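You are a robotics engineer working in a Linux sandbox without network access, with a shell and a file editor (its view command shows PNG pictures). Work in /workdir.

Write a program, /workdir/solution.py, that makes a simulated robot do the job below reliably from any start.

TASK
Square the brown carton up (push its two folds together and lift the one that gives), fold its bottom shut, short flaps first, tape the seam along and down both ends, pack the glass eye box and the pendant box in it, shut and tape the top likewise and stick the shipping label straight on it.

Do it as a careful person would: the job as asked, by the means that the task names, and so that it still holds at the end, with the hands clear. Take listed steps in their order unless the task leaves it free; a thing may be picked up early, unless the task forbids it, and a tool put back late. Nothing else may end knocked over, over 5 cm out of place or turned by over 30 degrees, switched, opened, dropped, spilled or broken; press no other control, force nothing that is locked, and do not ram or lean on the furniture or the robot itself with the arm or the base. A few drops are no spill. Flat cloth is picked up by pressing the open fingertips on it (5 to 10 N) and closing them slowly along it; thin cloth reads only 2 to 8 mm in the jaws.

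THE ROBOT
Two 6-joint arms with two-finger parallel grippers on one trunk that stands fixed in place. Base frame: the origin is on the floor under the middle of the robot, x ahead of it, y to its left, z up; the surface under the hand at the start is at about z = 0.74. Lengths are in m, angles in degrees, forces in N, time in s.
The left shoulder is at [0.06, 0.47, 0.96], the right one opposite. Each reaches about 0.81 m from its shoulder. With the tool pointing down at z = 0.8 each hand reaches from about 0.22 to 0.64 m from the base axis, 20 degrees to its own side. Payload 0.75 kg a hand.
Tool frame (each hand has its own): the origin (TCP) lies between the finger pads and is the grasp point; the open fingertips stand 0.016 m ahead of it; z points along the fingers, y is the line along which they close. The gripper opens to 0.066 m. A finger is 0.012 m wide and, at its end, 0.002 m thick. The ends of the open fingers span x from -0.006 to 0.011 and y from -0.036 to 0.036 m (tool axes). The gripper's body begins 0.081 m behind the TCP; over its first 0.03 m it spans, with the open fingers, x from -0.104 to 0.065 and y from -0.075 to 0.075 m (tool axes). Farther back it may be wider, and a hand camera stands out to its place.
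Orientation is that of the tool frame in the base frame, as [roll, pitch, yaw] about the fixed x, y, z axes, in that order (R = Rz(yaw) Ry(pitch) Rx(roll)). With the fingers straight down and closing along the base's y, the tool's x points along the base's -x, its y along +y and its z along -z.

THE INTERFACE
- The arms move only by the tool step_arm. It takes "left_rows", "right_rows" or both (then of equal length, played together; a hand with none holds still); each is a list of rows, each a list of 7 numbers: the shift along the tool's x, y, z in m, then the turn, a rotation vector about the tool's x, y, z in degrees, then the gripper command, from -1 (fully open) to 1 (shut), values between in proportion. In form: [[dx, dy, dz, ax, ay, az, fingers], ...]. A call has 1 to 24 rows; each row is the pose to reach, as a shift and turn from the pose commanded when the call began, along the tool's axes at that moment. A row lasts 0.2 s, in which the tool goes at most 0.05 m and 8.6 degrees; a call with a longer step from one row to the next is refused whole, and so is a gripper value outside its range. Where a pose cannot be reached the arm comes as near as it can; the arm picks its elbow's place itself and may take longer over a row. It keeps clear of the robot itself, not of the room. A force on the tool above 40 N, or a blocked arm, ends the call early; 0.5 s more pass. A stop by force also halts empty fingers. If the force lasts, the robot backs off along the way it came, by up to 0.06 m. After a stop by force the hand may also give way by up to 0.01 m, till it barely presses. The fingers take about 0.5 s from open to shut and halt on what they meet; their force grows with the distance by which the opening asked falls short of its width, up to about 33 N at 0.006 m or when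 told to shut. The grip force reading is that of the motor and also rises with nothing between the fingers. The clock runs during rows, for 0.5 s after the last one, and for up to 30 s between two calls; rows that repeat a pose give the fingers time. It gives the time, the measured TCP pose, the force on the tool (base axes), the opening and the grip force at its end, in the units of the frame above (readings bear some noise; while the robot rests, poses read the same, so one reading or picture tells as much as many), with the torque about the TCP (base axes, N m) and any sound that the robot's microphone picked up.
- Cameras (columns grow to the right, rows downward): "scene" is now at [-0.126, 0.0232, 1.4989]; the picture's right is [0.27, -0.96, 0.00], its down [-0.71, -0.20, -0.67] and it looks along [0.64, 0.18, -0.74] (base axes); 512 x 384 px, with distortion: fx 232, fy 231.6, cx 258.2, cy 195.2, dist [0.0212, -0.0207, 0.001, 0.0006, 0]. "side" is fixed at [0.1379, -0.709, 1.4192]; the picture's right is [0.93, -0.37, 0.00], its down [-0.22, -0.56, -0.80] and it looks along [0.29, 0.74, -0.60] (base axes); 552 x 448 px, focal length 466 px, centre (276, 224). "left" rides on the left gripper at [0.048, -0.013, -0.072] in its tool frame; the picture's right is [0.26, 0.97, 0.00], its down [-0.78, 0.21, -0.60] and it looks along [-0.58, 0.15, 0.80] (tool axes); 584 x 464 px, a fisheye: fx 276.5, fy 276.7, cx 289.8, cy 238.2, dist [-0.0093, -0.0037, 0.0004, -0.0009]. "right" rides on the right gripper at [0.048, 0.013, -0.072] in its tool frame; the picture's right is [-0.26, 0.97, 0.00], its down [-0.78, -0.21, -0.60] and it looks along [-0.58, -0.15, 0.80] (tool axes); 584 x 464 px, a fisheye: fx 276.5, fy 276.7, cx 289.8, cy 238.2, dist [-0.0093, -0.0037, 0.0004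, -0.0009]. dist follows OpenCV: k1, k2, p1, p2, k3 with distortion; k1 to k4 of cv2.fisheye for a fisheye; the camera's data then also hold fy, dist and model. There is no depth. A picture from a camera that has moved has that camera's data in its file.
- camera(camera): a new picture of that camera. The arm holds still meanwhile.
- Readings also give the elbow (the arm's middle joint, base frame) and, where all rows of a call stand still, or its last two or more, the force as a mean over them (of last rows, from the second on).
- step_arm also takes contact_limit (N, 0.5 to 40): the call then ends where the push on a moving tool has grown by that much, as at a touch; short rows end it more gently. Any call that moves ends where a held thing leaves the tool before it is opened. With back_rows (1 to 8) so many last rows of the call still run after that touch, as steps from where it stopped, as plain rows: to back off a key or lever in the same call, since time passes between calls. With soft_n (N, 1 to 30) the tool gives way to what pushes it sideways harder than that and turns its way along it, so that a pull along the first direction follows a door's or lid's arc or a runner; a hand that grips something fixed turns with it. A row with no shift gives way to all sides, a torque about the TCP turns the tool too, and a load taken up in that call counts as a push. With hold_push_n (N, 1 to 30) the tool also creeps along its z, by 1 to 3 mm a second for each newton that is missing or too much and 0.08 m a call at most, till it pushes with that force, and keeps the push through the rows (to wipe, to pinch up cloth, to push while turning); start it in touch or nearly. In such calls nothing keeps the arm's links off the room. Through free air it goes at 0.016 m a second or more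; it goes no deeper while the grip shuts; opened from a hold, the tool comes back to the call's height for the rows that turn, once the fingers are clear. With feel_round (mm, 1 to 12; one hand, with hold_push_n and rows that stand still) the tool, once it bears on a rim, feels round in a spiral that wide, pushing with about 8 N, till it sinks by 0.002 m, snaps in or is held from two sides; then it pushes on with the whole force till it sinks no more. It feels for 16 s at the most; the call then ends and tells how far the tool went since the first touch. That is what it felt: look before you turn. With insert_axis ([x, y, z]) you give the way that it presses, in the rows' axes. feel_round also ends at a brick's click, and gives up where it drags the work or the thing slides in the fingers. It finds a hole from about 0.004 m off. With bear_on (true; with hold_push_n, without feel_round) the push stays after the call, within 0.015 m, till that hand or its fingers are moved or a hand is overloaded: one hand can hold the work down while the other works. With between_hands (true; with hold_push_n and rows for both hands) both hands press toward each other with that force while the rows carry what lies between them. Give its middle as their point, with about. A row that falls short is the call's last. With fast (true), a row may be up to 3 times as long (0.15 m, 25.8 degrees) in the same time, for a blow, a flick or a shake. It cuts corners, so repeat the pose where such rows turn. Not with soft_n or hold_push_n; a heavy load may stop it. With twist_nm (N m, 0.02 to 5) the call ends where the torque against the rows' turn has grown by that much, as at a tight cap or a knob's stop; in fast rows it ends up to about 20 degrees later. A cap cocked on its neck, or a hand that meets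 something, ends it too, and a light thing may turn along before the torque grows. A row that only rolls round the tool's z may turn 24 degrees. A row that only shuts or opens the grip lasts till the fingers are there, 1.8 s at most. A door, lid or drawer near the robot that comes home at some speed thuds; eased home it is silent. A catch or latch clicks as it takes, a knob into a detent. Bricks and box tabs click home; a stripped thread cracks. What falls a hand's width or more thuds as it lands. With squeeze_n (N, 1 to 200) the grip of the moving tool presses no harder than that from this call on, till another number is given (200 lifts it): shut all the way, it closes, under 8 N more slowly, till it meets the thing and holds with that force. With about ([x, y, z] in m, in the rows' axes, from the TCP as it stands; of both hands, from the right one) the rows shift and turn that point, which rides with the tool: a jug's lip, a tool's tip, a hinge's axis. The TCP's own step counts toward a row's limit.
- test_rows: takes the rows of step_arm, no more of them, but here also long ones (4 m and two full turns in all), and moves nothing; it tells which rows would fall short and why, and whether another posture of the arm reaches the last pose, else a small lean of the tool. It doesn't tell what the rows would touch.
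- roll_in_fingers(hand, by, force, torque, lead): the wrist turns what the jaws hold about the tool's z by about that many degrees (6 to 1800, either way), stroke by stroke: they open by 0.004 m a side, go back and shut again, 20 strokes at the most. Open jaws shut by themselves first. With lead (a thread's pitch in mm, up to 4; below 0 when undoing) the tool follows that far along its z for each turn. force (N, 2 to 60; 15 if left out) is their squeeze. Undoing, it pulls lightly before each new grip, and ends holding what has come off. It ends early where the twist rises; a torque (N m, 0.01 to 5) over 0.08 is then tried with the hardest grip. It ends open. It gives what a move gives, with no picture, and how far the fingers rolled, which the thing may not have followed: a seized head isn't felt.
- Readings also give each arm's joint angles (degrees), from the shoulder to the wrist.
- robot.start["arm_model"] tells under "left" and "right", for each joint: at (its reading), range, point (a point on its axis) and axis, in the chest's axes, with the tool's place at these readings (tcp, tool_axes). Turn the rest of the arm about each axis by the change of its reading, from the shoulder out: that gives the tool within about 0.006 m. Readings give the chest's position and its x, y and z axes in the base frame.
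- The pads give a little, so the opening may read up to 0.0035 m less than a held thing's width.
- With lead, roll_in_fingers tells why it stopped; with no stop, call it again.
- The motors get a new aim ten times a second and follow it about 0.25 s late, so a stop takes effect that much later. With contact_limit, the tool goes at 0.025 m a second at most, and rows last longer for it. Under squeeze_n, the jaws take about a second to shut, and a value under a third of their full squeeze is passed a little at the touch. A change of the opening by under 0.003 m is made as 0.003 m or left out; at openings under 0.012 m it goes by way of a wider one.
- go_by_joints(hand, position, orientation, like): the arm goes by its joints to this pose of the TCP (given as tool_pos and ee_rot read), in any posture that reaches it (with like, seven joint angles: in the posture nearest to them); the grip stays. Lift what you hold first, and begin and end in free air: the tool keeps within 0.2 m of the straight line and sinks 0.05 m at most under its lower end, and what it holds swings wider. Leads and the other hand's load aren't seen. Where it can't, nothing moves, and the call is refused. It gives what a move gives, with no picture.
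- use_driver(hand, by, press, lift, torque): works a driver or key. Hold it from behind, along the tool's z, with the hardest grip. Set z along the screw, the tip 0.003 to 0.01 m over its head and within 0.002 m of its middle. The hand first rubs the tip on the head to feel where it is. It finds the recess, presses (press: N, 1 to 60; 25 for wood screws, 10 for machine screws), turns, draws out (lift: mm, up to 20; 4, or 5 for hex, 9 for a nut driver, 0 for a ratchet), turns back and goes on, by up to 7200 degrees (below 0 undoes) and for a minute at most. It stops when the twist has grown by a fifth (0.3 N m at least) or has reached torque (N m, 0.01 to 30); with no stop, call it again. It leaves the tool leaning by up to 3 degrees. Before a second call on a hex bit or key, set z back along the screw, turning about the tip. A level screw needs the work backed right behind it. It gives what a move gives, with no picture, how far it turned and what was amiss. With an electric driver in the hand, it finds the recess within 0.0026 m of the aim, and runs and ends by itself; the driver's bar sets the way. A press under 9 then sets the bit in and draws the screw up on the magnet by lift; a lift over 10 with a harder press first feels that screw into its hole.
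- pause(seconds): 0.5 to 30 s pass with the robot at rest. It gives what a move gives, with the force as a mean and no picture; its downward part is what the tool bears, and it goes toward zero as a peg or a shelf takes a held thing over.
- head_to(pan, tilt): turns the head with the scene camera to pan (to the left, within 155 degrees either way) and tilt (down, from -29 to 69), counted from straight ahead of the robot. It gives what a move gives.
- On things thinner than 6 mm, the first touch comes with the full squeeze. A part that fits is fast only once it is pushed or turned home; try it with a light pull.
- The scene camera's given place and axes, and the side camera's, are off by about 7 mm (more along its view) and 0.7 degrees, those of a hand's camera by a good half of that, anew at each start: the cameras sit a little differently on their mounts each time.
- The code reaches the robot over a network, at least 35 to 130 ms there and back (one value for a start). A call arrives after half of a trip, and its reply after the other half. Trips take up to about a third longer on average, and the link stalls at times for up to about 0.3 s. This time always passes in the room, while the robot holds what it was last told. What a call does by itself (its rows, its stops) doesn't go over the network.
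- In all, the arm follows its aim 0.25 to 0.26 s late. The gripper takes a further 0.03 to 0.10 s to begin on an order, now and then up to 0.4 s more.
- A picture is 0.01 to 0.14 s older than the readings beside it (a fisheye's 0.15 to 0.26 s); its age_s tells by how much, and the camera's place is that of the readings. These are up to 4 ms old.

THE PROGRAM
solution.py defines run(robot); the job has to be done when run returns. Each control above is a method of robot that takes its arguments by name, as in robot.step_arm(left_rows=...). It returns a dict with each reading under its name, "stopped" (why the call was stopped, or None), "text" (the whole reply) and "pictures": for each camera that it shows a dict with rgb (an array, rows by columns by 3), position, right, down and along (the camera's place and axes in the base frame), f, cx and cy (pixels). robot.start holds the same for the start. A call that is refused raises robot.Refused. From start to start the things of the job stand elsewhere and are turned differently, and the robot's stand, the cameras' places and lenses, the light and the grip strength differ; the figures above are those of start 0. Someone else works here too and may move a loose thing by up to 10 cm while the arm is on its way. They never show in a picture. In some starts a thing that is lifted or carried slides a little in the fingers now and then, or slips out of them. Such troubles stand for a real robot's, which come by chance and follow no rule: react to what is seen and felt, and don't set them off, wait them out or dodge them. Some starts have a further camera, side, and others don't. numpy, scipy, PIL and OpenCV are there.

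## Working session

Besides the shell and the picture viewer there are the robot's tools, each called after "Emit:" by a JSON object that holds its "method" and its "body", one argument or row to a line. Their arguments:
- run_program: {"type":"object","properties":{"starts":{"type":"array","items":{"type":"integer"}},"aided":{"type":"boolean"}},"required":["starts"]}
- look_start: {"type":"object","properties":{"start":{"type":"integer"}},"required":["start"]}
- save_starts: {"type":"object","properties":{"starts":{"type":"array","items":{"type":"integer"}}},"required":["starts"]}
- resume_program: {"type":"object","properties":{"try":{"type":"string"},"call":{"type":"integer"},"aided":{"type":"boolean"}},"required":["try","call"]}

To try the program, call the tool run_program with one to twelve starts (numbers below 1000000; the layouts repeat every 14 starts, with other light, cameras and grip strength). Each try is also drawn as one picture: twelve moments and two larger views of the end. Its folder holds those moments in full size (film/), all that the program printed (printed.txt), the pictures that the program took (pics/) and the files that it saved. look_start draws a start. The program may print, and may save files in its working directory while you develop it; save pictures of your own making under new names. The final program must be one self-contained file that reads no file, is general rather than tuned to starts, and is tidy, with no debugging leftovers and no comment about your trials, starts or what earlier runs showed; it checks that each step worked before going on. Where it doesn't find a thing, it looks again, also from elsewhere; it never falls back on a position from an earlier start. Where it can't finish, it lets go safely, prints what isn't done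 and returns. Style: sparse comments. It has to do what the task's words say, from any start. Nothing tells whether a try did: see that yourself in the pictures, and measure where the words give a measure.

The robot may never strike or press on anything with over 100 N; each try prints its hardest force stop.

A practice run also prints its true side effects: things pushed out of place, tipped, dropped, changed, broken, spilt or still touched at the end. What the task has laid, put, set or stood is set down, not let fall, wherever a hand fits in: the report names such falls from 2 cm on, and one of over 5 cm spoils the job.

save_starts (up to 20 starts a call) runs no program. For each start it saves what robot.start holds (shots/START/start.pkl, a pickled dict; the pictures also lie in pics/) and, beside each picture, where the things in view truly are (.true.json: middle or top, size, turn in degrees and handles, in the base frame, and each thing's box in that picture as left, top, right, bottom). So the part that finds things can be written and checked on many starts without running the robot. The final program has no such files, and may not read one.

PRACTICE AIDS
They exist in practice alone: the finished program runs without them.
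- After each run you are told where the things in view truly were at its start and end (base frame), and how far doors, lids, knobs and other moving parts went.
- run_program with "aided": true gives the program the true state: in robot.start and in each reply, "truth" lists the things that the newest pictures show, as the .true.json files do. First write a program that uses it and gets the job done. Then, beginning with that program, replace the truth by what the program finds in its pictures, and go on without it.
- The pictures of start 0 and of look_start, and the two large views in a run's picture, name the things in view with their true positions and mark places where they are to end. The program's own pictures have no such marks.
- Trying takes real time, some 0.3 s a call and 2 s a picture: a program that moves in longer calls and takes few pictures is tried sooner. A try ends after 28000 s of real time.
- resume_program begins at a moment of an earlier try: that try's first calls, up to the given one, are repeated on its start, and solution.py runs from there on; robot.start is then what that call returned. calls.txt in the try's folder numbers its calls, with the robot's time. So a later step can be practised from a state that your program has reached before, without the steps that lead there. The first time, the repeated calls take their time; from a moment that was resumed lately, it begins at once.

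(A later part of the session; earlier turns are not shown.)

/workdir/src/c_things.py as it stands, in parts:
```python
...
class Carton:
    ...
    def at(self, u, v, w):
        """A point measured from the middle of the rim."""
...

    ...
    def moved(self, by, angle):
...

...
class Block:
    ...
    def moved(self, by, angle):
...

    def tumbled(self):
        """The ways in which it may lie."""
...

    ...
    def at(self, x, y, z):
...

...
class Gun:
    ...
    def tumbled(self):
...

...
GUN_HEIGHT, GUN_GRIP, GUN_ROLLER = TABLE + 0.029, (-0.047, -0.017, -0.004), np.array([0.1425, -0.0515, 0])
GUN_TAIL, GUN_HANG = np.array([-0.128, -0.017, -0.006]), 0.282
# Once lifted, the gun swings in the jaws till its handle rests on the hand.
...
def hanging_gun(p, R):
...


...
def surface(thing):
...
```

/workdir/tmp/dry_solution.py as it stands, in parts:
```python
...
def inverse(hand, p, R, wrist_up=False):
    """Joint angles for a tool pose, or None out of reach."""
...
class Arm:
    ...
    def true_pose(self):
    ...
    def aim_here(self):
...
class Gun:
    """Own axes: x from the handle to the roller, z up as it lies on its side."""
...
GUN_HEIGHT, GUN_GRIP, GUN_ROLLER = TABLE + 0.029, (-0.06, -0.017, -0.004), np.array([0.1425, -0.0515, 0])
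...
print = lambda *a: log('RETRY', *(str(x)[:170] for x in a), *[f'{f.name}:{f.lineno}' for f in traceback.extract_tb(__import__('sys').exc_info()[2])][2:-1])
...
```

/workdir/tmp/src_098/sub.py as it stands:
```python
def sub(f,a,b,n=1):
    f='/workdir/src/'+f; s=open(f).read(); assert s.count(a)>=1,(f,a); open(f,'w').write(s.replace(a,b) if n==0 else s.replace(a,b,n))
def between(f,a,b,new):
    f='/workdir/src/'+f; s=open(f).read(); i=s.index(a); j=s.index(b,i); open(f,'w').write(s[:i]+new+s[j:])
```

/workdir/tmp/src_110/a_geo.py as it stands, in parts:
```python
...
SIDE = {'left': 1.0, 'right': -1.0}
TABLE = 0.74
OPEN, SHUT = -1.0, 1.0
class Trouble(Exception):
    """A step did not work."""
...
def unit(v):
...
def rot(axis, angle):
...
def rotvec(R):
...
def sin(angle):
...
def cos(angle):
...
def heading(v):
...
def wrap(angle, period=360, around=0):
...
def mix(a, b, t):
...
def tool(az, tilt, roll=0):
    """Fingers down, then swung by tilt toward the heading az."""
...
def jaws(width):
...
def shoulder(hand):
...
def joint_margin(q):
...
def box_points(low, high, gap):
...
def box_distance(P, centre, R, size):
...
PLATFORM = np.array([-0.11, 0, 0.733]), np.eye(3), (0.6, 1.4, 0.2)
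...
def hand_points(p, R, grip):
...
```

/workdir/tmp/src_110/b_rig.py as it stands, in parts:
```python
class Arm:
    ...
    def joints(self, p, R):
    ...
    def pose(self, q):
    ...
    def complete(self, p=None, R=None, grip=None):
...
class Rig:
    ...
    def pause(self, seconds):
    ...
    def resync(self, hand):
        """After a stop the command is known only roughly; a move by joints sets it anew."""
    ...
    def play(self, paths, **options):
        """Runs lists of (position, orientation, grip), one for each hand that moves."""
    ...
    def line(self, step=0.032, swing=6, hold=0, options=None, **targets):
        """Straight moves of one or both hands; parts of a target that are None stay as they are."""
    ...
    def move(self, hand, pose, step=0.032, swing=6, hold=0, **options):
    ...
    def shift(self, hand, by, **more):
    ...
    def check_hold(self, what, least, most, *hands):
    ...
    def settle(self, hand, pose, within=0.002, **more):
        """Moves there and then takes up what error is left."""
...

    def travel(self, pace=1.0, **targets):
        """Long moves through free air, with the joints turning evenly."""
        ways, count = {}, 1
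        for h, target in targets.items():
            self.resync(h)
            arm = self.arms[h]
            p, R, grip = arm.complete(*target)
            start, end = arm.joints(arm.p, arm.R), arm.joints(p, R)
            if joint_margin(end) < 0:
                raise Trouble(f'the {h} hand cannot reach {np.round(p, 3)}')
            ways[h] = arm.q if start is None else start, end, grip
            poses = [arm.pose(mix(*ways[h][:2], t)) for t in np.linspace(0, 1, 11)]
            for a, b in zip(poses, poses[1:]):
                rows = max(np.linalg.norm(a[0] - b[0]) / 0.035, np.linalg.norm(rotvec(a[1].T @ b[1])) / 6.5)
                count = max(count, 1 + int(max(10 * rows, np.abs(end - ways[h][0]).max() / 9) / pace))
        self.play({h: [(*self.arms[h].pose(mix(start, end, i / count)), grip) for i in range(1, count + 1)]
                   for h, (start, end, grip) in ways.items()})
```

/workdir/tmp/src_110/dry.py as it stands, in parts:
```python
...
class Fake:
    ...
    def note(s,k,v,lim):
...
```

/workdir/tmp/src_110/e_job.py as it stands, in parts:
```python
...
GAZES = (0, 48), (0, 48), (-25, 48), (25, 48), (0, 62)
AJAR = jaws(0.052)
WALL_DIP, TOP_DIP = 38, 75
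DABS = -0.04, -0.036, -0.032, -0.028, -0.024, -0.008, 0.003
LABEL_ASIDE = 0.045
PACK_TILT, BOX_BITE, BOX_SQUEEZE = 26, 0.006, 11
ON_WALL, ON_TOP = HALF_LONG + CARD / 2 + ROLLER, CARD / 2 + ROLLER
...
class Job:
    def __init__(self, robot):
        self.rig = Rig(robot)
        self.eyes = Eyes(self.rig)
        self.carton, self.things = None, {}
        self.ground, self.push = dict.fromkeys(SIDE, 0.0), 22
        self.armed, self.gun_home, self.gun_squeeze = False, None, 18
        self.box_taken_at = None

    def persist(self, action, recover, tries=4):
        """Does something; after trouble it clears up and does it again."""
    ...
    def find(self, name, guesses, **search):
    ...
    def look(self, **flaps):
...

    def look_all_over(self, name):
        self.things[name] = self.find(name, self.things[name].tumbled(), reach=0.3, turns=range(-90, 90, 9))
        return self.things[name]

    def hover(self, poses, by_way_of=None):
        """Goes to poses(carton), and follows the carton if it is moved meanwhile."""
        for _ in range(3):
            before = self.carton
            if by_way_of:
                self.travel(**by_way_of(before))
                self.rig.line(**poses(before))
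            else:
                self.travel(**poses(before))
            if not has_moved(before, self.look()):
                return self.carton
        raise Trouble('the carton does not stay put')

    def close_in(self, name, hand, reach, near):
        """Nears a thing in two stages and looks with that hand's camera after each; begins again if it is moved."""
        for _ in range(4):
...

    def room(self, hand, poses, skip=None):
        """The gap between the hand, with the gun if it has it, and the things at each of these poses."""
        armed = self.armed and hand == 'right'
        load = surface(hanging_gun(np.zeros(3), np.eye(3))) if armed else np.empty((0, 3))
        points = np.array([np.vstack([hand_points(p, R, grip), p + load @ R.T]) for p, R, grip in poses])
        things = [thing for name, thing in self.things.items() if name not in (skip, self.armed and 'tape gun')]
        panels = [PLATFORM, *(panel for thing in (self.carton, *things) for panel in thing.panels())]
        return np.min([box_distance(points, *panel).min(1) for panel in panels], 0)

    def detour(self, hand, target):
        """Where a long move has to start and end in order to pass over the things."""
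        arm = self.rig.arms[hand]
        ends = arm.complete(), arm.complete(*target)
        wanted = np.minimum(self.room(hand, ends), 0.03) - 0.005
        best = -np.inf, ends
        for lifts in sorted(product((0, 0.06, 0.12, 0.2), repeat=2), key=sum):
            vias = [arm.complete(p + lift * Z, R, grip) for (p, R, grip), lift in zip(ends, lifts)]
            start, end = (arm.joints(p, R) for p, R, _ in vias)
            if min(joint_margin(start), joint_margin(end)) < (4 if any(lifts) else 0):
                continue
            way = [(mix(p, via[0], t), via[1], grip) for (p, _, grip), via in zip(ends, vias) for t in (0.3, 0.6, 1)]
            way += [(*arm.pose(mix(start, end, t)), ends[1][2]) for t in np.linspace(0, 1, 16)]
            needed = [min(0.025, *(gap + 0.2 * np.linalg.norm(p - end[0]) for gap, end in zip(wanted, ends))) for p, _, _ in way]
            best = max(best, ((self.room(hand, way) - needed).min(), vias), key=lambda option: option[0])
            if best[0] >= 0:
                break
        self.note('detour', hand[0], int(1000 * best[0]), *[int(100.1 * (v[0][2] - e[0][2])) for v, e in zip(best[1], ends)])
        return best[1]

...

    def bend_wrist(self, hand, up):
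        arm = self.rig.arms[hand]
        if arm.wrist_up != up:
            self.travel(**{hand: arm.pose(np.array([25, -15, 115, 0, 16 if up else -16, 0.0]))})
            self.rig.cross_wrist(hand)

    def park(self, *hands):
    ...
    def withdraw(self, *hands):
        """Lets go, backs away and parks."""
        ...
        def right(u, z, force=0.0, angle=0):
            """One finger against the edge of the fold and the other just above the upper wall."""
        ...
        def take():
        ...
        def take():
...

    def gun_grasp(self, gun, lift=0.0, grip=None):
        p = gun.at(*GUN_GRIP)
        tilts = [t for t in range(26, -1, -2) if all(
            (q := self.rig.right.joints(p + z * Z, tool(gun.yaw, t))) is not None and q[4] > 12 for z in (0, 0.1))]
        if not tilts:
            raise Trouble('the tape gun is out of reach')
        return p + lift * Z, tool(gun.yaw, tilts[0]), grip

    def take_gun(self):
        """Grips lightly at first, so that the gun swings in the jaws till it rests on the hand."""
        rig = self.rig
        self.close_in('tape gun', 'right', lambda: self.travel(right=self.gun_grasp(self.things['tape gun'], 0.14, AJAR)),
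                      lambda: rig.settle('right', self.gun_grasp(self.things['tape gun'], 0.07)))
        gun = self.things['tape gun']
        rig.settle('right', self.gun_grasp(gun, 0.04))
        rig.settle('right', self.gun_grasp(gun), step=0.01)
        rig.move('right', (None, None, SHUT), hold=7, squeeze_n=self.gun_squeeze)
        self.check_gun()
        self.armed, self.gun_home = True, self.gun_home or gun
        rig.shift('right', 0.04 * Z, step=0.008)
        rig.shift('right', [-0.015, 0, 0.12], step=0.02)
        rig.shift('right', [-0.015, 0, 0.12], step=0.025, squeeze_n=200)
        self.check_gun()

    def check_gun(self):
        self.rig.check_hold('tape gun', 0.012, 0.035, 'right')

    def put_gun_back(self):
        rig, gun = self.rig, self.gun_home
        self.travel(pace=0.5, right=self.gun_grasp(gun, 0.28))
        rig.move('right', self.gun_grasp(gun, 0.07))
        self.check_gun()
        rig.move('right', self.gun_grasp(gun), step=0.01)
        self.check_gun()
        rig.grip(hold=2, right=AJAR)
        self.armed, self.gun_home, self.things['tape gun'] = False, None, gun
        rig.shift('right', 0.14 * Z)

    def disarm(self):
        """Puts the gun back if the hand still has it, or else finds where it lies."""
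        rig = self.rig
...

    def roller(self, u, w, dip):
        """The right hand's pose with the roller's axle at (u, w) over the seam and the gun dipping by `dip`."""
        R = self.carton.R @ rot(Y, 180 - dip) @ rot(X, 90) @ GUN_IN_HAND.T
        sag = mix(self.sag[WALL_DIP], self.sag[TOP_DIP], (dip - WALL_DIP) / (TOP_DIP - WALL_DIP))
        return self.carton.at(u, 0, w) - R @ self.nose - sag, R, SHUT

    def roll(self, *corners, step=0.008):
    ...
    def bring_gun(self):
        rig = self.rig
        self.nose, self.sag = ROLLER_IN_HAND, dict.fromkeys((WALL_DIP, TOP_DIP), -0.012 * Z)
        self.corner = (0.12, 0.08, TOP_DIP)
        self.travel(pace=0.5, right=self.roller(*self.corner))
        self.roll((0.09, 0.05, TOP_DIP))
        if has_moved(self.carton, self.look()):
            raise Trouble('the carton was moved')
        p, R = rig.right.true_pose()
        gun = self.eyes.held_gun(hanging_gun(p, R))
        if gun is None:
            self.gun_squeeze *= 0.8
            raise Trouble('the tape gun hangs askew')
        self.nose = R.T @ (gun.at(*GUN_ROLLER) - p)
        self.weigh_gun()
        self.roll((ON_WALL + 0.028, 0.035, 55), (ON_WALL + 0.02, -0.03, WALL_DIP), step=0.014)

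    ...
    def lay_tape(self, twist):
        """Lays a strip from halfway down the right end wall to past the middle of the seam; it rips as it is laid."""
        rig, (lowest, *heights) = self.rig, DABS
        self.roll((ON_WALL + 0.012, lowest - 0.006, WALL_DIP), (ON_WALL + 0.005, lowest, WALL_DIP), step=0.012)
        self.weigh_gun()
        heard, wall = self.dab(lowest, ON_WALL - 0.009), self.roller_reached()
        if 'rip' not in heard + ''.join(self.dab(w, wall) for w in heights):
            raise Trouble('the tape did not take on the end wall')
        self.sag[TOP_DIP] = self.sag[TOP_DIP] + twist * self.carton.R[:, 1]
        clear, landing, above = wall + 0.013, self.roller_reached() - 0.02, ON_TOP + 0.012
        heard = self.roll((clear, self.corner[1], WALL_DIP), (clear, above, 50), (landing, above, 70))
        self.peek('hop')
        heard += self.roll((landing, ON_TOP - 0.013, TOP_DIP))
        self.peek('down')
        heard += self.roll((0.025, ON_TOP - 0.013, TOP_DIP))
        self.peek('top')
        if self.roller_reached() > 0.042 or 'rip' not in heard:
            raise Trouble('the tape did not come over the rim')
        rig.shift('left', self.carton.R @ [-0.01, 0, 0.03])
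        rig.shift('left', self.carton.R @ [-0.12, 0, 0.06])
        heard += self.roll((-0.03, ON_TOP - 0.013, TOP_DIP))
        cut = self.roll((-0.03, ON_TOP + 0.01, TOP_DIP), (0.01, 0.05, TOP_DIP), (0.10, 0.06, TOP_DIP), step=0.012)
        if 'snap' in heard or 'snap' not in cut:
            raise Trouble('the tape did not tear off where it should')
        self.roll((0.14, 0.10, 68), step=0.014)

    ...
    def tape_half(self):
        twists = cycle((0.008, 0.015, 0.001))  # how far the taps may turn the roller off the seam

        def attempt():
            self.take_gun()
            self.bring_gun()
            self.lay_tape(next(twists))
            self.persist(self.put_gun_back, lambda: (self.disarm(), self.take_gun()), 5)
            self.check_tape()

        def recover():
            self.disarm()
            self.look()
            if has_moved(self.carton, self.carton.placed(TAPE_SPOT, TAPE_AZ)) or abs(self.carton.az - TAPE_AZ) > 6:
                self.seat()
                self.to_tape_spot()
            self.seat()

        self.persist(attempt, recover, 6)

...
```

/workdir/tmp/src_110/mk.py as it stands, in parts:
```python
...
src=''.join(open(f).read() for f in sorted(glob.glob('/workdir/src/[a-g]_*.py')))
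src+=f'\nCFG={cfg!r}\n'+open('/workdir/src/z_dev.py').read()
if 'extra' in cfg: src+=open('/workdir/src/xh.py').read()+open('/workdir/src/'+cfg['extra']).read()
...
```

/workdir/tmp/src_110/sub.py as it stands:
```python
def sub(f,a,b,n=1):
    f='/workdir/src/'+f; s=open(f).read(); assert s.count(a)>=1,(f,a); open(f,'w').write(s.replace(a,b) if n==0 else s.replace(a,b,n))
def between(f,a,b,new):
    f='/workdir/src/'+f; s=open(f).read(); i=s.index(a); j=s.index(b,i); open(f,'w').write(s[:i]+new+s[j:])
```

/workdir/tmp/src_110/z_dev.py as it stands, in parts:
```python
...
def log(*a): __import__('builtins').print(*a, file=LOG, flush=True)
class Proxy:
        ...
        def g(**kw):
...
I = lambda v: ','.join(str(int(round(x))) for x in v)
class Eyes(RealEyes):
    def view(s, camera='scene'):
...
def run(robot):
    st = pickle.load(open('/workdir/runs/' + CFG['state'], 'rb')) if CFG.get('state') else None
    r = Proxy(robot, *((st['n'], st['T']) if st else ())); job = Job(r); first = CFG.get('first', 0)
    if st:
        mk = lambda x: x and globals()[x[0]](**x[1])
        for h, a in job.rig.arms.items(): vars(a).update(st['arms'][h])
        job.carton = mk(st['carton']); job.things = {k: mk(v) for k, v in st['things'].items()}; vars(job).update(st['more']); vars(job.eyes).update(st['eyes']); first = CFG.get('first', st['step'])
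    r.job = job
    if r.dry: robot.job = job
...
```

View /workdir/tmp/m.png

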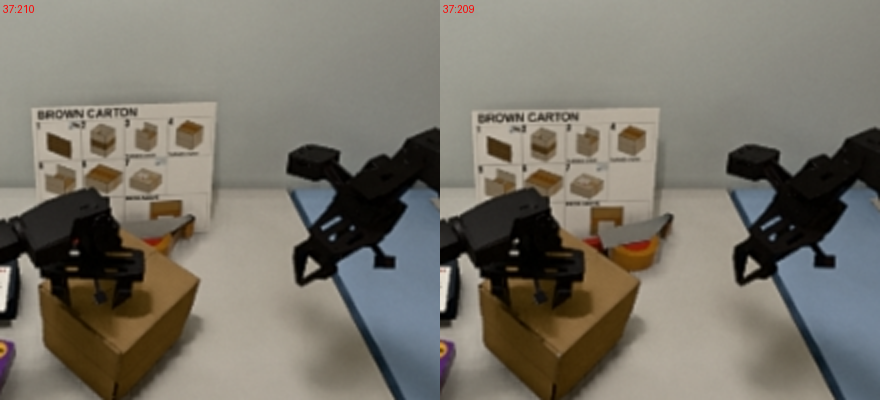

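```bash
cd /workdir/src; python3 - <<'E'
from sub import *
f='e_job.py'
sub(f,"self.armed, self.gun_home, self.gun_squeeze = False, None, 18","self.armed, self.gun_home, self.load = False, None, None")
between(f,"    def room(self","    def detour(",'''    def room(self, hand, poses, skip=None):
        """The gap between the hand, with the gun if it has it, and the things at each of these poses."""
        loaded = hand == 'right' and self.load is not None
        load = self.load if loaded else np.empty((0, 3))
        points = np.array([np.vstack([hand_points(p, R, grip), p + load @ R.T]) for p, R, grip in poses])
        things = [thing for name, thing in self.things.items() if name not in (skip, self.load is not None and 'tape gun')]
        panels = [PLATFORM, *(panel for thing in (self.carton, *things) for panel in thing.panels())]
        gaps = np.min([box_distance(points, *panel).min(1) for panel in panels], 0)
        return np.minimum(gaps, points[..., 2].min(1) - TABLE - 0.015) if loaded else gaps

''')
between(f,"    def travel(self","    def bend_wrist(",'''    def travel(self, **targets):
        rig = self.rig
        vias = {hand: self.detour(hand, target) for hand, target in targets.items()}
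        if rising := {h: first for h, (first, _) in vias.items() if first[0][2] > rig.arms[h].p[2]}:
            rig.line(**rising)
        rig.travel(**{h: last for h, (_, last) in vias.items()})
        if sinking := {h: target for h, target in targets.items() if target[0][2] < rig.arms[h].p[2]}:
            rig.line(**sinking)

    def carry_gun(self, pose):
        """Takes the gun to this pose, or over it, no higher than is needed to pass the things."""
        rig, lifts = self.rig, []
        rig.resync('right')
        way = rig.joint_ways(0.5, right=pose)['right']
        for p, R, grip in way:
            lifts.append(next((z for z in np.arange(0, 0.25, 0.01) if self.room('right', [(p + z * Z, R, grip)]) > 0.028), 0.25))
        lifts = [max(lift - 0.014 * abs(i - j) for j, lift in enumerate(lifts)) for i in range(len(lifts))]
        self.note('lifts', *np.int32(1000 * np.array(lifts[::3])))
        rig.shift('right', lifts[0] * Z, step=0.016)
        rig.play({'right': [(p + lift * Z, R, grip) for (p, R, grip), lift in zip(way, lifts)]})

''')
between('b_rig.py',"    def travel(self, pace","                   for h, (start, end, grip) in ways.items()})",'''    def joint_ways(self, pace=1.0, **targets):
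        """The poses on the way to each hand's target, with the joints turning evenly."""
        ways, count = {}, 1
        for h, target in targets.items():
            arm = self.arms[h]
            p, R, grip = arm.complete(*target)
            start, end = arm.joints(arm.p, arm.R), arm.joints(p, R)
            if joint_margin(end) < 0:
                raise Trouble(f'the {h} hand cannot reach {np.round(p, 3)}')
            ways[h] = arm.q if start is None else start, end, grip
            poses = [arm.pose(mix(*ways[h][:2], t)) for t in np.linspace(0, 1, 11)]
            for a, b in zip(poses, poses[1:]):
                rows = max(np.linalg.norm(a[0] - b[0]) / 0.035, np.linalg.norm(rotvec(a[1].T @ b[1])) / 6.5)
                count = max(count, 1 + int(max(10 * rows, np.abs(end - ways[h][0]).max() / 9) / pace))
        return {h: [(*self.arms[h].pose(mix(start, end, i / count)), grip) for i in range(1, count + 1)]
                for h, (start, end, grip) in ways.items()}

    def travel(self, **targets):
        for hand in targets:
            self.resync(hand)
        self.play(self.joint_ways(**targets))
@@''')
sub('b_rig.py',"@@                   for h, (start, end, grip) in ways.items()})\n","")
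between(f,"    def look_all_over(self","    def hover(",'''    def look_all_over(self, name):
        """Finds a thing wherever it may have fallen, also from above if the head does not see it."""
        guesses, search = self.things[name].tumbled(), dict(reach=0.3, turns=range(-90, 90, 9))
        with suppress(Trouble):
            self.things[name] = self.find(name, guesses, **search)
            return
        hand = 'right' if guesses[0].at(0, 0, 0)[1] < 0 else 'left'
        for x, y in LOOKOUTS:
            spot = np.array([x, y * SIDE[hand], 1.1])
            self.travel(**{hand: (spot, tool(heading(spot - shoulder(hand)), 12), OPEN)})
            self.rig.pause(0.5)
            below = spot + 0.1 * unit(spot - shoulder(hand))
            thing = self.eyes.find([guess.moved((below - guess.at(0, 0, 0))[:2], 0) for guess in guesses], hand, **search)
            if thing is not None:
                self.things[name] = thing
                return self.park(hand)
        raise Trouble(f'the {name} is not to be seen')

''')
sub(f,"AJAR = jaws","LOOKOUTS = (0.48, 0.22), (0.3, 0.12), (0.42, 0.5)\nAJAR = jaws")
between(f,"    def gun_grasp(self","    def roller(self",'''    def gun_grasp(self, gun, lift=0.0, grip=None):
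        p = gun.at(*GUN_GRIP)
        tilts = [t for t in range(26, -1, -2) if all(
            joint_margin(q := self.rig.right.joints(p + z * Z, tool(gun.yaw, t))) > 8 and q[4] > 12 for z in (0, 0.14))]
        if not tilts:
            raise Trouble('the tape gun is out of reach')
        return p + lift * Z, tool(gun.yaw, tilts[0]), grip

    def lies_handy(self, gun):
        with suppress(Trouble):
            poses = [self.gun_grasp(gun, lift, AJAR) for lift in (0, 0.05, 0.1)]
            return not gun.flipped and abs(wrap(gun.yaw - 20)) < 70 and self.room('right', poses, 'tape gun').min() > 0.015
        return False

    def grasp_gun(self, grasp):
        """Grips lightly, so that the gun can swing in the jaws; grasp(gun, lift, grip) gives the hand's pose."""
        rig = self.rig
        self.close_in('tape gun', 'right', lambda: self.travel(right=grasp(self.things['tape gun'], 0.14, AJAR)),
                      lambda: rig.settle('right', grasp(self.things['tape gun'], 0.07)))
        gun = self.things['tape gun']
        rig.settle('right', grasp(gun, 0.04))
        rig.settle('right', grasp(gun), step=0.01)
        rig.move('right', (None, None, SHUT), hold=7, squeeze_n=GUN_SQUEEZE)
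        self.check_gun()
        return gun

    def check_gun(self):
        self.rig.check_hold('tape gun', 0.012, 0.035, 'right')

    def take_gun(self):
        rig = self.rig
        if self.gun_home and not self.lies_handy(self.things['tape gun']):
            self.fetch_gun()
        gun = self.grasp_gun(self.gun_grasp)
        self.armed, self.gun_home, self.load = True, self.gun_home or gun, surface(hanging_gun(np.zeros(3), np.eye(3)))
        droop = TABLE - (rig.right.p + self.load @ rig.right.R.T)[:, 2].min()
        rig.shift('right', 0.04 * Z, step=0.008)
        rig.shift('right', (droop + 0.015) * Z, step=0.012, hold=2)
        rig.move('right', (), hold=2, squeeze_n=200)
        self.check_gun()

    def put_gun_back(self):
        rig, gun = self.rig, self.gun_home
        self.carry_gun(self.gun_grasp(gun, 0.07))
        rig.move('right', self.gun_grasp(gun, 0.07), step=0.016)
        self.check_gun()
        rig.move('right', self.gun_grasp(gun), step=0.01)
        self.check_gun()
        self.release_gun()
        self.gun_home = None

    def release_gun(self):
        self.rig.grip(hold=2, right=AJAR)
        self.armed, self.load, self.things['tape gun'] = False, None, self.gun_home
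        self.rig.shift('right', 0.14 * Z, squeeze_n=200)

    def fetch_gun(self):
        """Hangs a fallen gun up by the end of its handle and lays it down where it belongs, right side up."""
        rig, arm, gun, home = self.rig, self.rig.right, self.things['tape gun'], self.gun_home

        def grasp(gun, lift=0.0, grip=None):
            return gun.at(*GUN_TAIL * (1, 1, 0)) + (lift + GUN_TAIL[2]) * Z, tool(gun.yaw + way[0], way[1]), grip

        def hung():
            p = grasp(gun)[0] - shoulder('right')
            return shoulder('right') + [*p[:2] * min(1, 0.47 / np.hypot(*p[:2])), 0.11], tool(gun.yaw + way[0], 0), None

        def laying(rise):
            tail = home.at(*GUN_TAIL) + GUN_HANG * rot(Z, home.yaw + way[2]) @ [1 - cos(rise), 0, sin(rise)]
            back = (way[0] + 180 * gun.flipped) % 360
            return tail, tool(home.yaw + way[2] + back, (5 + 0.35 * rise) * cos(back)), None

        def merit(option):
            nonlocal way
            way = option
            taking = [grasp(gun, lift, AJAR) for lift in (0, 0.05, 0.14)]
            poses = [*taking, hung(), *map(laying, (85, 45, 0))]
            margin = min(joint_margin(arm.joints(*arm.complete(*pose)[:2])) for pose in poses)
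            return min(margin, 10) + 1000 * min(self.room('right', taking, 'tape gun').min(), 0.02) - 0.05 * abs(way[1]) - 0.05 * abs(way[2])

        way = max(product((0, 180), range(-40, 41, 10), (0, -20, 20)), key=merit)
        self.note('fetch', way, merit(way))
        gun = self.grasp_gun(grasp)
        rig.move('right', hung(), step=0.014, hold=2)
        self.load = box_points((-0.06, -0.06, 0.05), (0.06, 0.06, GUN_HANG), 0.03)
        rig.move('right', (), hold=2, squeeze_n=200)
        self.peek('hung')
        self.check_gun()
        p, R, _ = laying(85)
        self.carry_gun((p, laying(0)[1]))
        rig.move('right', (arm.p, R), swing=3)
        self.peek('lean')
        rig.move('right', (p,), step=0.008)
        self.peek('touch')
        rig.play({'right': [laying(rise) for rise in (*range(83, 0, -3), 0, 0)]}, squeeze_n=GUN_SQUEEZE)
        self.peek('laid')
        self.release_gun()
        self.park('right')
        self.look_all_over('tape gun')
        if not self.lies_handy(self.things['tape gun']):
            raise Trouble('the tape gun does not lie right')

    def disarm(self):
        """Puts the gun back if the hand still has it, or else finds where it lies."""
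        rig = self.rig
        if self.armed and 0.012 < rig.right.width < 0.035:
            rig.shift('right', [0, -0.03, 0.08], step=0.012, squeeze_n=200)
            self.put_gun_back()
        else:
            self.armed, self.load = False, None
            self.withdraw('right')
            self.look_all_over('tape gun')

''')
sub(f,"PACK_TILT, BOX_BITE","GUN_SQUEEZE = 18\nPACK_TILT, BOX_BITE")
sub(f,'''        self.corner = (0.12, 0.08, TOP_DIP)
        self.travel(pace=0.5, right=self.roller(*self.corner))
        self.roll((0.09, 0.05, TOP_DIP))
''','''        self.corner = BESIDE
        self.carry_gun(self.roller(*BESIDE))
        rig.move('right', self.roller(*BESIDE), step=0.012)
        self.roll((0.12, 0.075, TOP_DIP), step=0.012)
        self.roll((0.09, 0.05, TOP_DIP))
''')
sub(f,"            self.gun_squeeze *= 0.8\n","")
sub(f,"WALL_DIP, TOP_DIP = 38, 75\n","WALL_DIP, TOP_DIP = 38, 75\nBESIDE = 0.165, 0.035, 52\n")
sub(f,"self.roll((0.14, 0.10, 68), step=0.014)","self.roll(BESIDE, step=0.014)")
sub(f,"self.persist(attempt, recover, 6)","self.persist(attempt, recover, 8)")
sub('c_things.py',"GUN_TAIL, GUN_HANG = np.array([-0.128, -0.017, -0.006]), 0.282","GUN_TAIL, GUN_HANG = np.array([-0.128, -0.017, -0.006]), 0.29")
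E
grep -n "pace" *.py | cut -c1-120; cat dry.py | cut -c1-200 | sed -n 1,63p
```

```text
a_geo.py:137:    grid = [np.linspace(a, b, int(np.ceil((b - a) / gap)) + 1) for a, b in zip(low, high)]
a_geo.py:155:    fingers = [(x, side * (16.5 * (1 - grip) + y), 16 - 61 * t) for t in np.linspace(0, 1, 6) for side in (
a_geo.py:156:               for x in np.linspace(-3.5 - 23.5 * t, 8.5 + 21.5 * t, 3) for y in (0, 2 + 25 * t)]
b_rig.py:207:    def joint_ways(self, pace=1.0, **targets):
b_rig.py:217:            poses = [arm.pose(mix(*ways[h][:2], t)) for t in np.linspace(0, 1, 11)]
b_rig.py:220:                count = max(count, 1 + int(max(10 * rows, np.abs(end - ways[h][0]).max() / 9) / pace))
e_job.py:167:            way += [(*arm.pose(mix(start, end, t)), ends[1][2]) for t in np.linspace(0, 1, 16)]
e_job.py:334:        for t in np.linspace(0, 1, 25)[1:]:
e_job.py:377:        for t in np.linspace(0, 1, 25)[1:]:
e_job.py:437:        rig.play({'right': [hands(carton, -30, t, SHUT)['right'] for t in (*np.linspace(-22, 46, 14), *np.l
e_job.py:452:        rig.follow('right', [on_right(t) for t in np.linspace(0, 66, 10)])
e_job.py:459:        rig.follow('left', [on_left(t) for t in np.linspace(-42, 55, 13)])
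e_job.py:461:        rig.play(both([dict(left=on_left(mix(55, 95, t)), right=on_right(mix(66, 95, t))) for t in np.linsp
e_job.py:466:        for t in np.linspace(0, 1, 8):
e_job.py:499:        rig.follow('left', [carton.push('F', t, 0.07, -0.075, near(t)) for t in np.linspace(18, 98, 14)])
e_job.py:515:        rig.follow('right', [carton.push('K', t, 0.075 - 0.012 * t / 90, 0.066, far(t)) for t in np.linspac
e_job.py:520:        for t in np.linspace(0, 1, 8):
e_job.py:984:            spots = [self.things['label'].at(x, y, LABEL[2]) for x, y in product(np.linspace(-0.02, 0.04, 9
e_job.py:1011:        rig.play({'left': [holding(height) for height in np.linspace(0.07, 0.01, 15)]})
#!/usr/bin/env python3
import sys,os,pickle,json,glob,numpy as np
os.makedirs('/workdir/tmp/dry',exist_ok=True); os.chdir('/workdir/tmp/dry')
G={'__name__':'__main__'}; exec(compile(open(sys.argv[2]).read(),'solution.py','exec'),G); globals().update({k:v for k,v in G.items() if not k.startswith('__') and k!='print'})
start=int(sys.argv[1])
GUNS={0:(0.474,-0.426,10),1:(0.58,-0.384,-1),3:(0.574,-0.44,9)}
if os.path.exists('/workdir/src/guns.json'): GUNS.update({int(k):v for k,v in json.load(open('/workdir/src/guns.json')).items()})
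GP=np.vstack([box_points(np.array([-153,-25,-15]),np.array([-31,-3,15]),20),[(34+54*cos(a),8+54*sin(a),z) for a in range(0,360,20) for z in (-29,29)],[(142.5+11*cos(a),-51.5+11*sin(a),z) for a in rang
NAMES='survey square_up set_creases take_near_flaps stand_up flip turn_over fold_short_flaps fold_long_flaps to_tape_spot slide_to half_turn take_gun bring_gun lay_tape put_gun_back pick_box put_box_i
class Fake:
    class Refused(Exception): pass
    def __init__(s):
        s.o=pickle.load(open(f'/workdir/shots/{start}/start.pkl','rb')); s.T={}; s.worst={}; s.step=''
        for f in glob.glob(f'/workdir/shots/{start}/pics/*.true.json'):
            for t in json.load(open(f))['things']: s.T[t['name']]=t
        if 'red tape gun' not in s.T:
            g=GUNS.get(start,GUNS[0]); s.T['red tape gun']={'name':'red tape gun','centre':[g[0],g[1],0.769],'size':[0.307,0.125,0.058],'yaw':g[2]}
        s.raw={h:(np.array(s.o[h+'_tool_pos']),Rotation.from_euler('xyz',s.o[h+'_ee_rot'],degrees=True).as_matrix()) for h in SIDE}; s.g={h:-1 for h in SIDE}; s.n=0
        if CFG.get('state'):
            st=pickle.load(open('/workdir/runs/'+CFG['state'],'rb')); s.raw={h:a['sent'] for h,a in st['arms'].items()}; s.g={h:a['grip'] for h,a in st['arms'].items()}; s.T.update({k:v for k,v in st[
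        s.up={h:bool(CFG.get('state')) and st['arms'][h]['wrist_up'] for h in SIDE}; s.q={h:inverse(h,*s.raw[h],s.up[h]) for h in SIDE}; s.rows=0; s.start=s.read(); s.n-=1
    def read(s,why=None):
        s.n+=1; o=dict(s.o); o.update(stopped=why,text='heard: rip'+(' snap' if getattr(getattr(s,'job',0),'corner',(0,0))[1]==0.06 else ''),truth=list(s.T.values()),clock=s.rows*0.2+s.n*0.6)
        for h,(p,R) in s.raw.items():
            q=s.q[h]+(s.sag(h) if hasattr(s,'job') else 0); p,R=forward(h,q)[:2]
            o[h+'_tool_pos']=p; o[h+'_ee_rot']=Rotation.from_matrix(R).as_euler('xyz',degrees=True); o[h+'_joint angles']=np.insert(q,2,0); o[h+'_width']=max(0.033*(1-s.g[h]),0.022)
        o['pictures']={c:None for c in('left','right','scene','side')}
        return o
    def sag(s,h):
        tcp,_,e,w=forward(h,s.q[h]); load=sum(k*np.hypot(*(a-shoulder(h))[:2]) for k,a in((8.8,e),(8.8,w),(4.9,tcp))); return np.array([0,0.15+0.1*load,0.5,0,0,0])
    def note(s,k,v,lim):
        if v<lim and v<s.worst.get((s.step,k),(99,))[0]: s.worst[s.step,k]=(v,s.n+1)
    def step_arm(s,**kw):
        names=[f.name for f in traceback.extract_stack()]; known=[x for x in names if x in NAMES]; s.step=s.step.split(':')[0]+':'+(known[-1] if known else '')
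        P={}; n=len(kw.get('left_rows') or kw.get('right_rows')); base=dict(s.raw); job=s.job; s.rows+=n
        for i in range(n):
            for h in SIDE:
                if h+'_rows' in kw:
                    r=kw[h+'_rows'][i]; p0,R0=base[h]; p=p0+R0@r[:3]; R=R0@turn(r[3:6]); w=rotvec(s.raw[h][1].T@R)
                    if np.linalg.norm(p-s.raw[h][0])>0.05 or np.linalg.norm(w)>8.6: s.note(h+' ROWLONG',-1,0)
                    s.raw[h]=(p,R); s.g[h]=r[6]; q=inverse(h,p,R,s.up[h])
                    s.note(h+' jump',-np.abs(q-s.q[h]).max(),-22); s.q[h]=q
                    s.note(h+' j6',abs(q[4]),8); s.note(h+' j4',q[2],24); s.note(h+' j5',175-abs(q[3]),6); s.note(h+' j7',175-abs(q[5]),6)
                a=job.rig.arms[h]; p,R=a.pose(s.q[h]+s.sag(h)); P[h]=hand_points(p,R,s.g[h]); w=forward(h,s.q[h])[3]
                held=h=='right' and job.armed and p[2]>0.83
                if held: P[h]=np.vstack([P[h],p+R@ROLLER_IN_HAND+GP@(R@GUN_IN_HAND).T])
                if h+'_rows' not in kw: continue
                s.note(h+' table',(P[h][:,2].min()-0.74)*1000,6); s.note(h+' platform',1000*box_distance(np.vstack([P[h],w-[0,0,0.03]]),[-0.11,0,0.733],np.eye(3),[0.6,1.4,0.2]).min(),10)
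                for k,t in job.things.items():
                    if not(h=='right' and k=='tape gun' and any(z in s.step for z in('gun','lay'))): s.note(h+' '+k,1000*min(box_distance(P[h],*b).min() for b in t.panels()),8)
                if 'leaflet' in s.T: t=s.T['leaflet']; s.note(h+' leaflet',1000*box_distance(P[h],t['centre'],rot(Z,t['yaw']),t['size']).min(),8)
                if job.carton and CFG.get('cc'): s.note(h+' body-carton',1000*min(box_distance(P[h][:len(HAND_BODY)],*b).min() for b in job.carton.panels()),5)
            if np.linalg.norm(s.raw['left'][0]-s.raw['right'][0])<0.45: s.note('hands',1000*np.linalg.norm(P['left'][:,None]-P['right'],axis=-1).min(),18)
            if 'contact_limit' in kw and i==n*45//100: return s.read(f"stopped in row {i+1} (x): row's line")
        return s.read()
    def go_by_joints(s,hand,position,orientation,like):
        s.up[hand]=like[5]<0; s.raw[hand]=np.array(position),Rotation.from_euler('xyz',orientation,degrees=True).as_matrix(); s.q[hand]=inverse(hand,*s.raw[hand],s.up[hand]); return s.read()
    def camera(s,camera): return s.read()
    def pause(s,seconds): return s.read()
    def head_to(s,**k): return s.read()
f=Fake(); G['run'](f); out={}
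for (st,k),(v,n) in f.worst.items(): out.setdefault(st,[]).append(f'{k.replace("left","L").replace("right","R")}={v:.0f}@{n}')
print(f'[{start}] calls {f.n} t {f.rows*0.2+f.n*0.6:.0f}',*[f"\n  {st}: "+', '.join(v) for st,v in out.items()])
```

```bash
cd /workdir/src; python3 - <<'E'
from sub import *
f='e_job.py'
sub(f,"            self.persist(self.put_gun_back, lambda: (self.disarm(), self.take_gun()), 5)\n","            self.persist(self.return_gun, self.disarm, 5)\n")
sub(f,"    def release_gun(self):",'''    def return_gun(self):
        if self.gun_home and not self.armed:
            self.take_gun()
        if self.armed:
            self.put_gun_back()

    def release_gun(self):''')
sub('dry.py',"put_gun_back pick_box","put_gun_back fetch_gun look_all_over pick_box")
E
cd ..; W=260 ./dr '[0-9]+:(take_gun|bring_gun|lay_tape|put_gun_back)' last=7; grep -h -m3 lifts tmp/dry/log.txt; grep SAVED runs/109_start40/log.txt | tr '\n' ' '
```

```text
[0] 
[1] 
[2]  5:put_gun_back: R jump=-30@249 7:put_gun_back: R jump=-30@355
[3] 
[4] 
[5] 
[6] 
[7] 
[8] 
[9]  5:lay_tape: R leaflet=3@215 7:lay_tape: R leaflet=7@320 
[10] 
[11] 
[12] 
[13] 
  NOTE lifts 0 0 0 0 0 10 10 10 10 10 10 10 0 0 0 0 0 0 0 0 0
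  NOTE lifts 0 0 0 0 0 0 20 30 40 50 60 70 70 70 70 70 60 60 60 60 60
  NOTE lifts 0 0 0 0 0 10 10 10 10 10 10 10 0 0 0 0 0 0 0 0 0
SAVED after0 call 66 SAVED after1 call 118 SAVED after2 call 145 SAVED after3 call 178 SAVED after4 call 188 SAVED after5 call 253 SAVED after6 call 288 
```

```bash
cd /workdir/src; python3 mk.py out=/workdir/tmp/dry_solution.py last=5 dry=2 | cut -c1-250 | tail -5; grep -A6 lifts ../tmp/dry/log.txt | tail -8 | cut -c1-150; cat > ../tmp/t5.py <<'E'
from lib import *
for z in (0,0.07,0.14,0.2):
  for t in (26,20,14):
    print(z,t,np.round(inverse('right',Gun(np.array([0.41,-0.31,GUN_HEIGHT]),rot(Z,3)).at(*GUN_GRIP)+z*Z,tool(3,t))),end=' ')
  print()
E
cd ../tmp; python3 t5.py
```

```text
  1:take_near_flaps: L platform=4@94, R platform=5@102 
  2:fold_short_flaps: hands=14@140 
  3:fold_long_flaps: hands=15@156 
  5:take_gun: R table=-1@201 
  5:put_gun_back: R table=3@248, R jump=-30@249
--
  NOTE lifts 0 0 0 0 0 20 30 40 50 60 70 70 60 60 50 50 40 30 30 20 20 20
242 405s r(602,-291,1081) e2,-1,-3 r1 F-1,0,0 w22.0 # rip 
245 420s r(368,-333,855) e-2,0,1 r1 F-1,0,0 w22.0 # rip# rip# rip 
246 421s r(368,-333,835) e-4,-1,-5 r1 F-1,0,0 w22.0 # rip 
247 423s r(368,-333,765) e-3,-1,-4 r1 F-1,0,0 w22.0 # rip 
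248 424s r(368,-333,765) e-3,-1,-4 r1 F-1,0,0 w52.0 # rip 
249 426s r(368,-333,905) e2,3,5 r1 F-1,0,0 w52.0 # rip 
0 26 [  32.   18.  141. -102.   13.  129.] 0 20 [ 30.  18. 138. -56.  11.  81.] 0 14 [ 28.  19. 134. -22.  16.  46.] 
0.07 26 [ 32.   3. 140. -43.  18.  69.] 0.07 20 [ 30.   4. 136. -23.  23.  47.] 0.07 14 [ 28.   6. 132. -12.  30.  35.] 
0.14 26 [ 32.  -8. 135. -24.  32.  47.] 0.14 20 [ 30.  -6. 131. -15.  38.  37.] 0.14 14 [ 28.  -4. 127.  -9.  44.  31.] 
0.2 26 [ 32. -15. 129. -18.  45.  39.] 0.2 20 [ 30. -12. 124. -12.  50.  33.] 0.2 14 [ 28.  -9. 120.  -7.  57.  29.] 
```

```bash
cd /workdir/src; python3 - <<'E'
from sub import *
sub('e_job.py',"self.rig.shift('right', 0.14 * Z, squeeze_n=200)","self.rig.shift('right', 0.14 * Z, step=0.02, squeeze_n=200)")
sub('z_dev.py',"job.things = {k: mk(v)","job.load = None; job.things = {k: mk(v)")
E
cat > x2.py <<'E'

def gpeek(job,tag):
    r=job.rig.robot
    if r.dry: return
    job.eyes.view(); g=r.T['red tape gun']; p,R=job.rig.right.true_pose()
    log('  TRUEGUN',r.n,tag,'' if g['n']==r.n else 'STALE',g['centre'],'yaw',g['yaw'],'tilt',g['tilt'],g['foot_top_z'],'h',g['handles'],'tcp',I(1000*p))
Job.peek=gpeek
def extra(job):
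    rig=job.rig; r=rig.robot; r.n=435
    if not r.dry:
        rig.take(r.start)
        for a in rig.arms.values(): a.aim_here(); a.grip=OPEN
    job.gun_home=job.things['tape gun']; job.look()
    if r.dry:
        job.things['tape gun']=Gun(np.array([0.41,-0.372,0.769]),rot(Z,43)@rot(X,180))
        Eyes.find=lambda s,g,*a,**k:g[0]
    else: job.look_all_over('tape gun')
    job.take_gun(); gpeek(job,'taken')
    job.bring_gun()
    job.roll(BESIDE)
    job.put_gun_back(); job.park('right'); gpeek(job,'back')
E
python3 mk.py out=/workdir/tmp/dry_solution.py state=109_start40/after6.pkl first=99 extra=x2.py dry=12 | cut -c1-250 | tail -5; grep NOTE ../tmp/dry/log.txt | cut -c1-150;  python3 mk.py state=109_start40/after6.pkl first=99 extra=x2.py; sed -n 433,436p ../runs/109_start40/calls.txt | cut -c1-100
```

```text
[12] calls 355 t 306 
  :fetch_gun: R table=4@302 
  :take_gun: R table=-2@334 
  :put_gun_back: R table=-1@351
  NOTE fetch (180, 0, 0) 30.0
  NOTE detour r 79 0 0
  NOTE lifts 0 0 0 0 0 0 0 0 0 0 0 0 10 10 20 30
  NOTE detour r 78 0 0
  NOTE detour r 73 0 0
  NOTE lifts 0 0 0 0 0 10 10 10 20 20 10 10 0 0 0 0 0 0 0 0
  NOTE lifts 0 0 0 0 0 0 10 20 40 50 50 50 60 60 50 50 50 50 50 50 50
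  NOTE detour r 73 0 0
433 756.8 s step_arm
434 757.6 s go_by_joints
435 759.7 s step_arm
436 759.8 s camera
```

Emit:
{"method": "resume_program", "body": {
  "try": "109_start40",
  "call": 435,
  "aided": true
}}

```text
start 40: the program ran to its end; ended at 833 s after 36 calls; force stops 0; side effects: none; picture: runs/111_start40/film.png
truly, at the start (base frame, m): brown carton middle [0.412, -0.028, 0.742], turned -90.0 degrees; glass eye box middle [0.29, 0.163, 0.765], turned -104.0 degrees; brown carton inside top [0.375, -0.028, 0.836], turned -90.0 degrees; pendant box middle [0.4, 0.18, 0.76], turned -93.0 degrees; shipping label middle [0.51, 0.18, 0.815], turned -90.0 degrees; label feeder middle [0.536, 0.18, 0.777], turned -90.0 degrees; brown carton back bottom flap middle [0.322, -0.212, 0.752], turned to 0.0 degrees (shut 90.0, open 0.0); brown carton left bottom flap middle [0.326, -0.015, 0.749], turned to 0.0 degrees (shut 90.0, open 0.0); brown carton front bottom flap middle [0.322, -0.028, 0.742], turned to 0.0 degrees (shut 90.0, open 0.0); brown carton back wall middle [0.412, -0.212, 0.752], turned to 178.0 degrees (shut 90.0, open 0.0); brown carton left wall middle [0.412, -0.015, 0.749], turned to 2.0 degrees (shut 90.0, open 0.0); brown carton right bottom flap middle [0.326, -0.225, 0.745], turned to -0.0 degrees (shut 90.0, open 0.0); brown carton right wall middle [0.412, -0.225, 0.745], turned to 2.0 degrees (shut 90.0, open 0.0); brown carton left top flap middle [0.498, -0.015, 0.749], turned to 0.0 degrees (shut 90.0, open 0.0); brown carton back top flap middle [0.502, -0.212, 0.752], turned to 0.0 degrees (shut 90.0, open 0.0); brown carton front top flap middle [0.502, -0.028, 0.742], turned to 0.0 degrees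 (shut 90.0, open 0.0)
truly, at the end (base frame, m): brown carton middle [0.411, 0.027, 0.876], turned 139.0 degrees; glass eye box middle [0.29, 0.163, 0.765], turned -104.0 degrees; brown carton inside top [0.35, -0.044, 0.914], turned 139.0 degrees; pendant box middle [0.4, 0.182, 0.76], turned -93.0 degrees; shipping label middle [0.51, 0.18, 0.815], turned -90.0 degrees; brown carton right wall middle [0.268, 0.026, 0.876], turned to 89.5 degrees (shut 90.0, open 0.0); brown carton right bottom flap middle [0.303, -0.005, 0.916], turned to 89.8 degrees (shut 90.0, open 0.0); brown carton back bottom flap middle [0.318, -0.079, 0.92], turned to 90.0 degrees (shut 90.0, open 0.0); brown carton front bottom flap middle [0.38, -0.008, 0.92], turned to 90.1 degrees (shut 90.0, open 0.0); brown carton right top flap middle [0.268, 0.026, 0.79], turned to 0.0 degrees (shut 90.0, open 0.0); brown carton back wall middle [0.287, -0.115, 0.876], turned to 90.5 degrees (shut 90.0, open 0.0); brown carton left bottom flap middle [0.395, -0.082, 0.916], turned to 89.8 degrees (shut 90.0, open 0.0); red tape gun middle [0.384, -0.359, 0.768], turned 40.0 degrees; brown carton left wall middle [0.43, -0.113, 0.876], turned to 89.5 degrees (shut 90.0, open 0.0); brown carton back top flap middle [0.287, -0.115, 0.786], turned to 0.5 degrees (shut 90.0, open 0.0); brown carton front top flap middle [0.411, 0.027, 0.786], turned to 0.4 degrees (shut 90.0, open 0.0)
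truly, parts that move: brown carton back bottom flap turns from 90 (shut) to 0 (open) degrees: 0 at the start, -4.6 to 90.3 on the way, 90 at the end; brown carton left bottom flap turns from 90 (shut) to 0 (open) degrees: 0 at the start, -39.8 to 97.4 on the way, 89.8 at the end; brown carton front bottom flap turns from 90 (shut) to 0 (open) degrees: 0 at the start, -0.5 to 90.4 on the way, 90.1 at the end; brown carton back wall turns from 90 (shut) to 0 (open) degrees: 178 at the start, 45 to 178 on the way, 90.5 at the end; brown carton left wall turns from 90 (shut) to 0 (open) degrees: 2 at the start, 2 to 135 on the way, 89.5 at the end; brown carton right bottom flap turns from 90 (shut) to 0 (open) degrees: -0 at the start, -41.1 to 93.6 on the way, 89.8 at the end; brown carton right wall turns from 90 (shut) to 0 (open) degrees: 2 at the start, 2 to 135 on the way, 89.5 at the end; brown carton left top flap turns from 90 (shut) to 0 (open) degrees: 0 at the start, 0 to 0 on the way, -0 at the end
```

```bash
cd /workdir; N=70 W=170 ./lg | grep -v detour
```

```text
/workdir/runs/111_start40/
  SEE 437 s q0.93/0.66 (351,-46,877) az-39.6 sh88.6 L93 R95 F85 K94 | e2,-3,1 a1.4 TRUE sh90 L90 R90 F90 K90 t90
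  SEE 438 s q0.80/0.64 Gun FLIPPED (410,-373,769) y41 | e4,-1 a-2.0
  NOTE fetch (180, 0, 0) 30.0
441 771s r(303,-444,903) e0,0,0 r0 F1,0,2 w52.1  
442 772s r(303,-444,903) e0,-1,0 r0 F1,0,2 w52.1  
  SEE 443 REJECTED r q0.00/0.00 
444 774s r(303,-444,963) e1,-1,1 r1 F0,0,-2 w52.1  
446 780s r(300,-330,1050) e-1,-1,1 r0 F0,1,-2 w65.9  
  SEE 447 s q0.77/0.66 Gun FLIPPED (404,-370,769) y40 | e2,0 a-2.0
449 788s r(295,-439,903) e1,0,0 r0 F0,0,2 w52.1  
450 790s r(295,-439,903) e1,0,-1 r0 F1,0,2 w52.1  
  SEE 451 REJECTED r q0.00/0.00 
452 791s r(295,-439,963) e1,-1,1 r0 F0,1,-2 w52.1  
454 798s r(300,-330,1050) e-1,-1,1 r0 F0,0,-3 w65.9  
  SEE 455 s q0.80/0.66 Gun FLIPPED (399,-367,769) y39 | e3,1 a-2.6
457 806s r(289,-436,903) e1,0,0 r0 F0,1,2 w52.1  
458 807s r(289,-436,903) e1,-1,0 r0 F1,1,2 w52.1  
  SEE 459 REJECTED r q0.00/0.00 
460 808s r(289,-436,963) e0,-1,1 r0 F0,0,-3 w52.1  
462 815s r(300,-330,1050) e-1,0,0 r0 F0,0,-3 w65.9  
  SEE 463 s q0.77/0.66 Gun FLIPPED (393,-364,769) y38 | e2,0 a-2.6
465 824s r(282,-430,903) e0,0,0 r0 F2,1,2 w52.1  
466 824s r(282,-430,903) e0,0,0 r0 F1,0,1 w52.1  
  SEE 467 REJECTED r q0.00/0.00 
468 826s r(282,-430,963) e1,-1,1 r0 F0,1,-2 w52.1  
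470 833s r(300,-330,1050) e0,1,0 r0 F-3,-2,-2 w65.9  
  SEE 471 s q0.79/0.64 Gun FLIPPED (388,-361,769) y38 | e3,0 a-2.2
ERROR Trouble('the tape gun does not stay put') extra:2127 take_gun:1531 fetch_gun:1587 grasp_gun:1516 close_in:989
```

```bash
cd /workdir/src; python3 - <<'E'
from sub import *
f='e_job.py'
between(f,"    def grasp_gun(self","    def check_gun(",'''    def grip_gun(self, p, R, _=None):
        """Grips lightly, so that the gun can swing in the jaws."""
        self.rig.settle('right', (p + 0.04 * Z, R))
        self.rig.settle('right', (p, R), step=0.01)
        self.rig.move('right', (None, None, SHUT), hold=7, squeeze_n=GUN_SQUEEZE)
        self.check_gun()

''')
sub(f,'''        gun = self.grasp_gun(self.gun_grasp)
''','''        self.close_in('tape gun', 'right', lambda: self.travel(right=self.gun_grasp(self.things['tape gun'], 0.14, AJAR)),
                      lambda: rig.settle('right', self.gun_grasp(self.things['tape gun'], 0.07)))
        gun = self.things['tape gun']
        self.grip_gun(*self.gun_grasp(gun))
''')
sub(f,'''        def grasp(gun, lift=0.0, grip=None):
            return gun.at(*GUN_TAIL * (1, 1, 0)) + (lift + GUN_TAIL[2]) * Z, tool(gun.yaw + way[0], way[1]), grip
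''','''        def grasp(lift):
            return gun.at(*GUN_TAIL * (1, 1, 0)) + (lift + GUN_TAIL[2]) * Z, tool(gun.yaw + way[0], way[1]), OPEN
''')
sub(f,"p = grasp(gun)[0] - shoulder","p = grasp(0)[0] - shoulder")
sub(f,"[grasp(gun, lift, AJAR) for lift in (0, 0.05, 0.14)]","[grasp(lift) for lift in (0, 0.05, 0.1)]")
sub(f,"        gun = self.grasp_gun(grasp)\n","        self.travel(right=grasp(0.1))\n        self.grip_gun(*grasp(0))\n")
E
python3 mk.py state=109_start40/after6.pkl first=99 extra=x2.py
```

```text
(no output)
```

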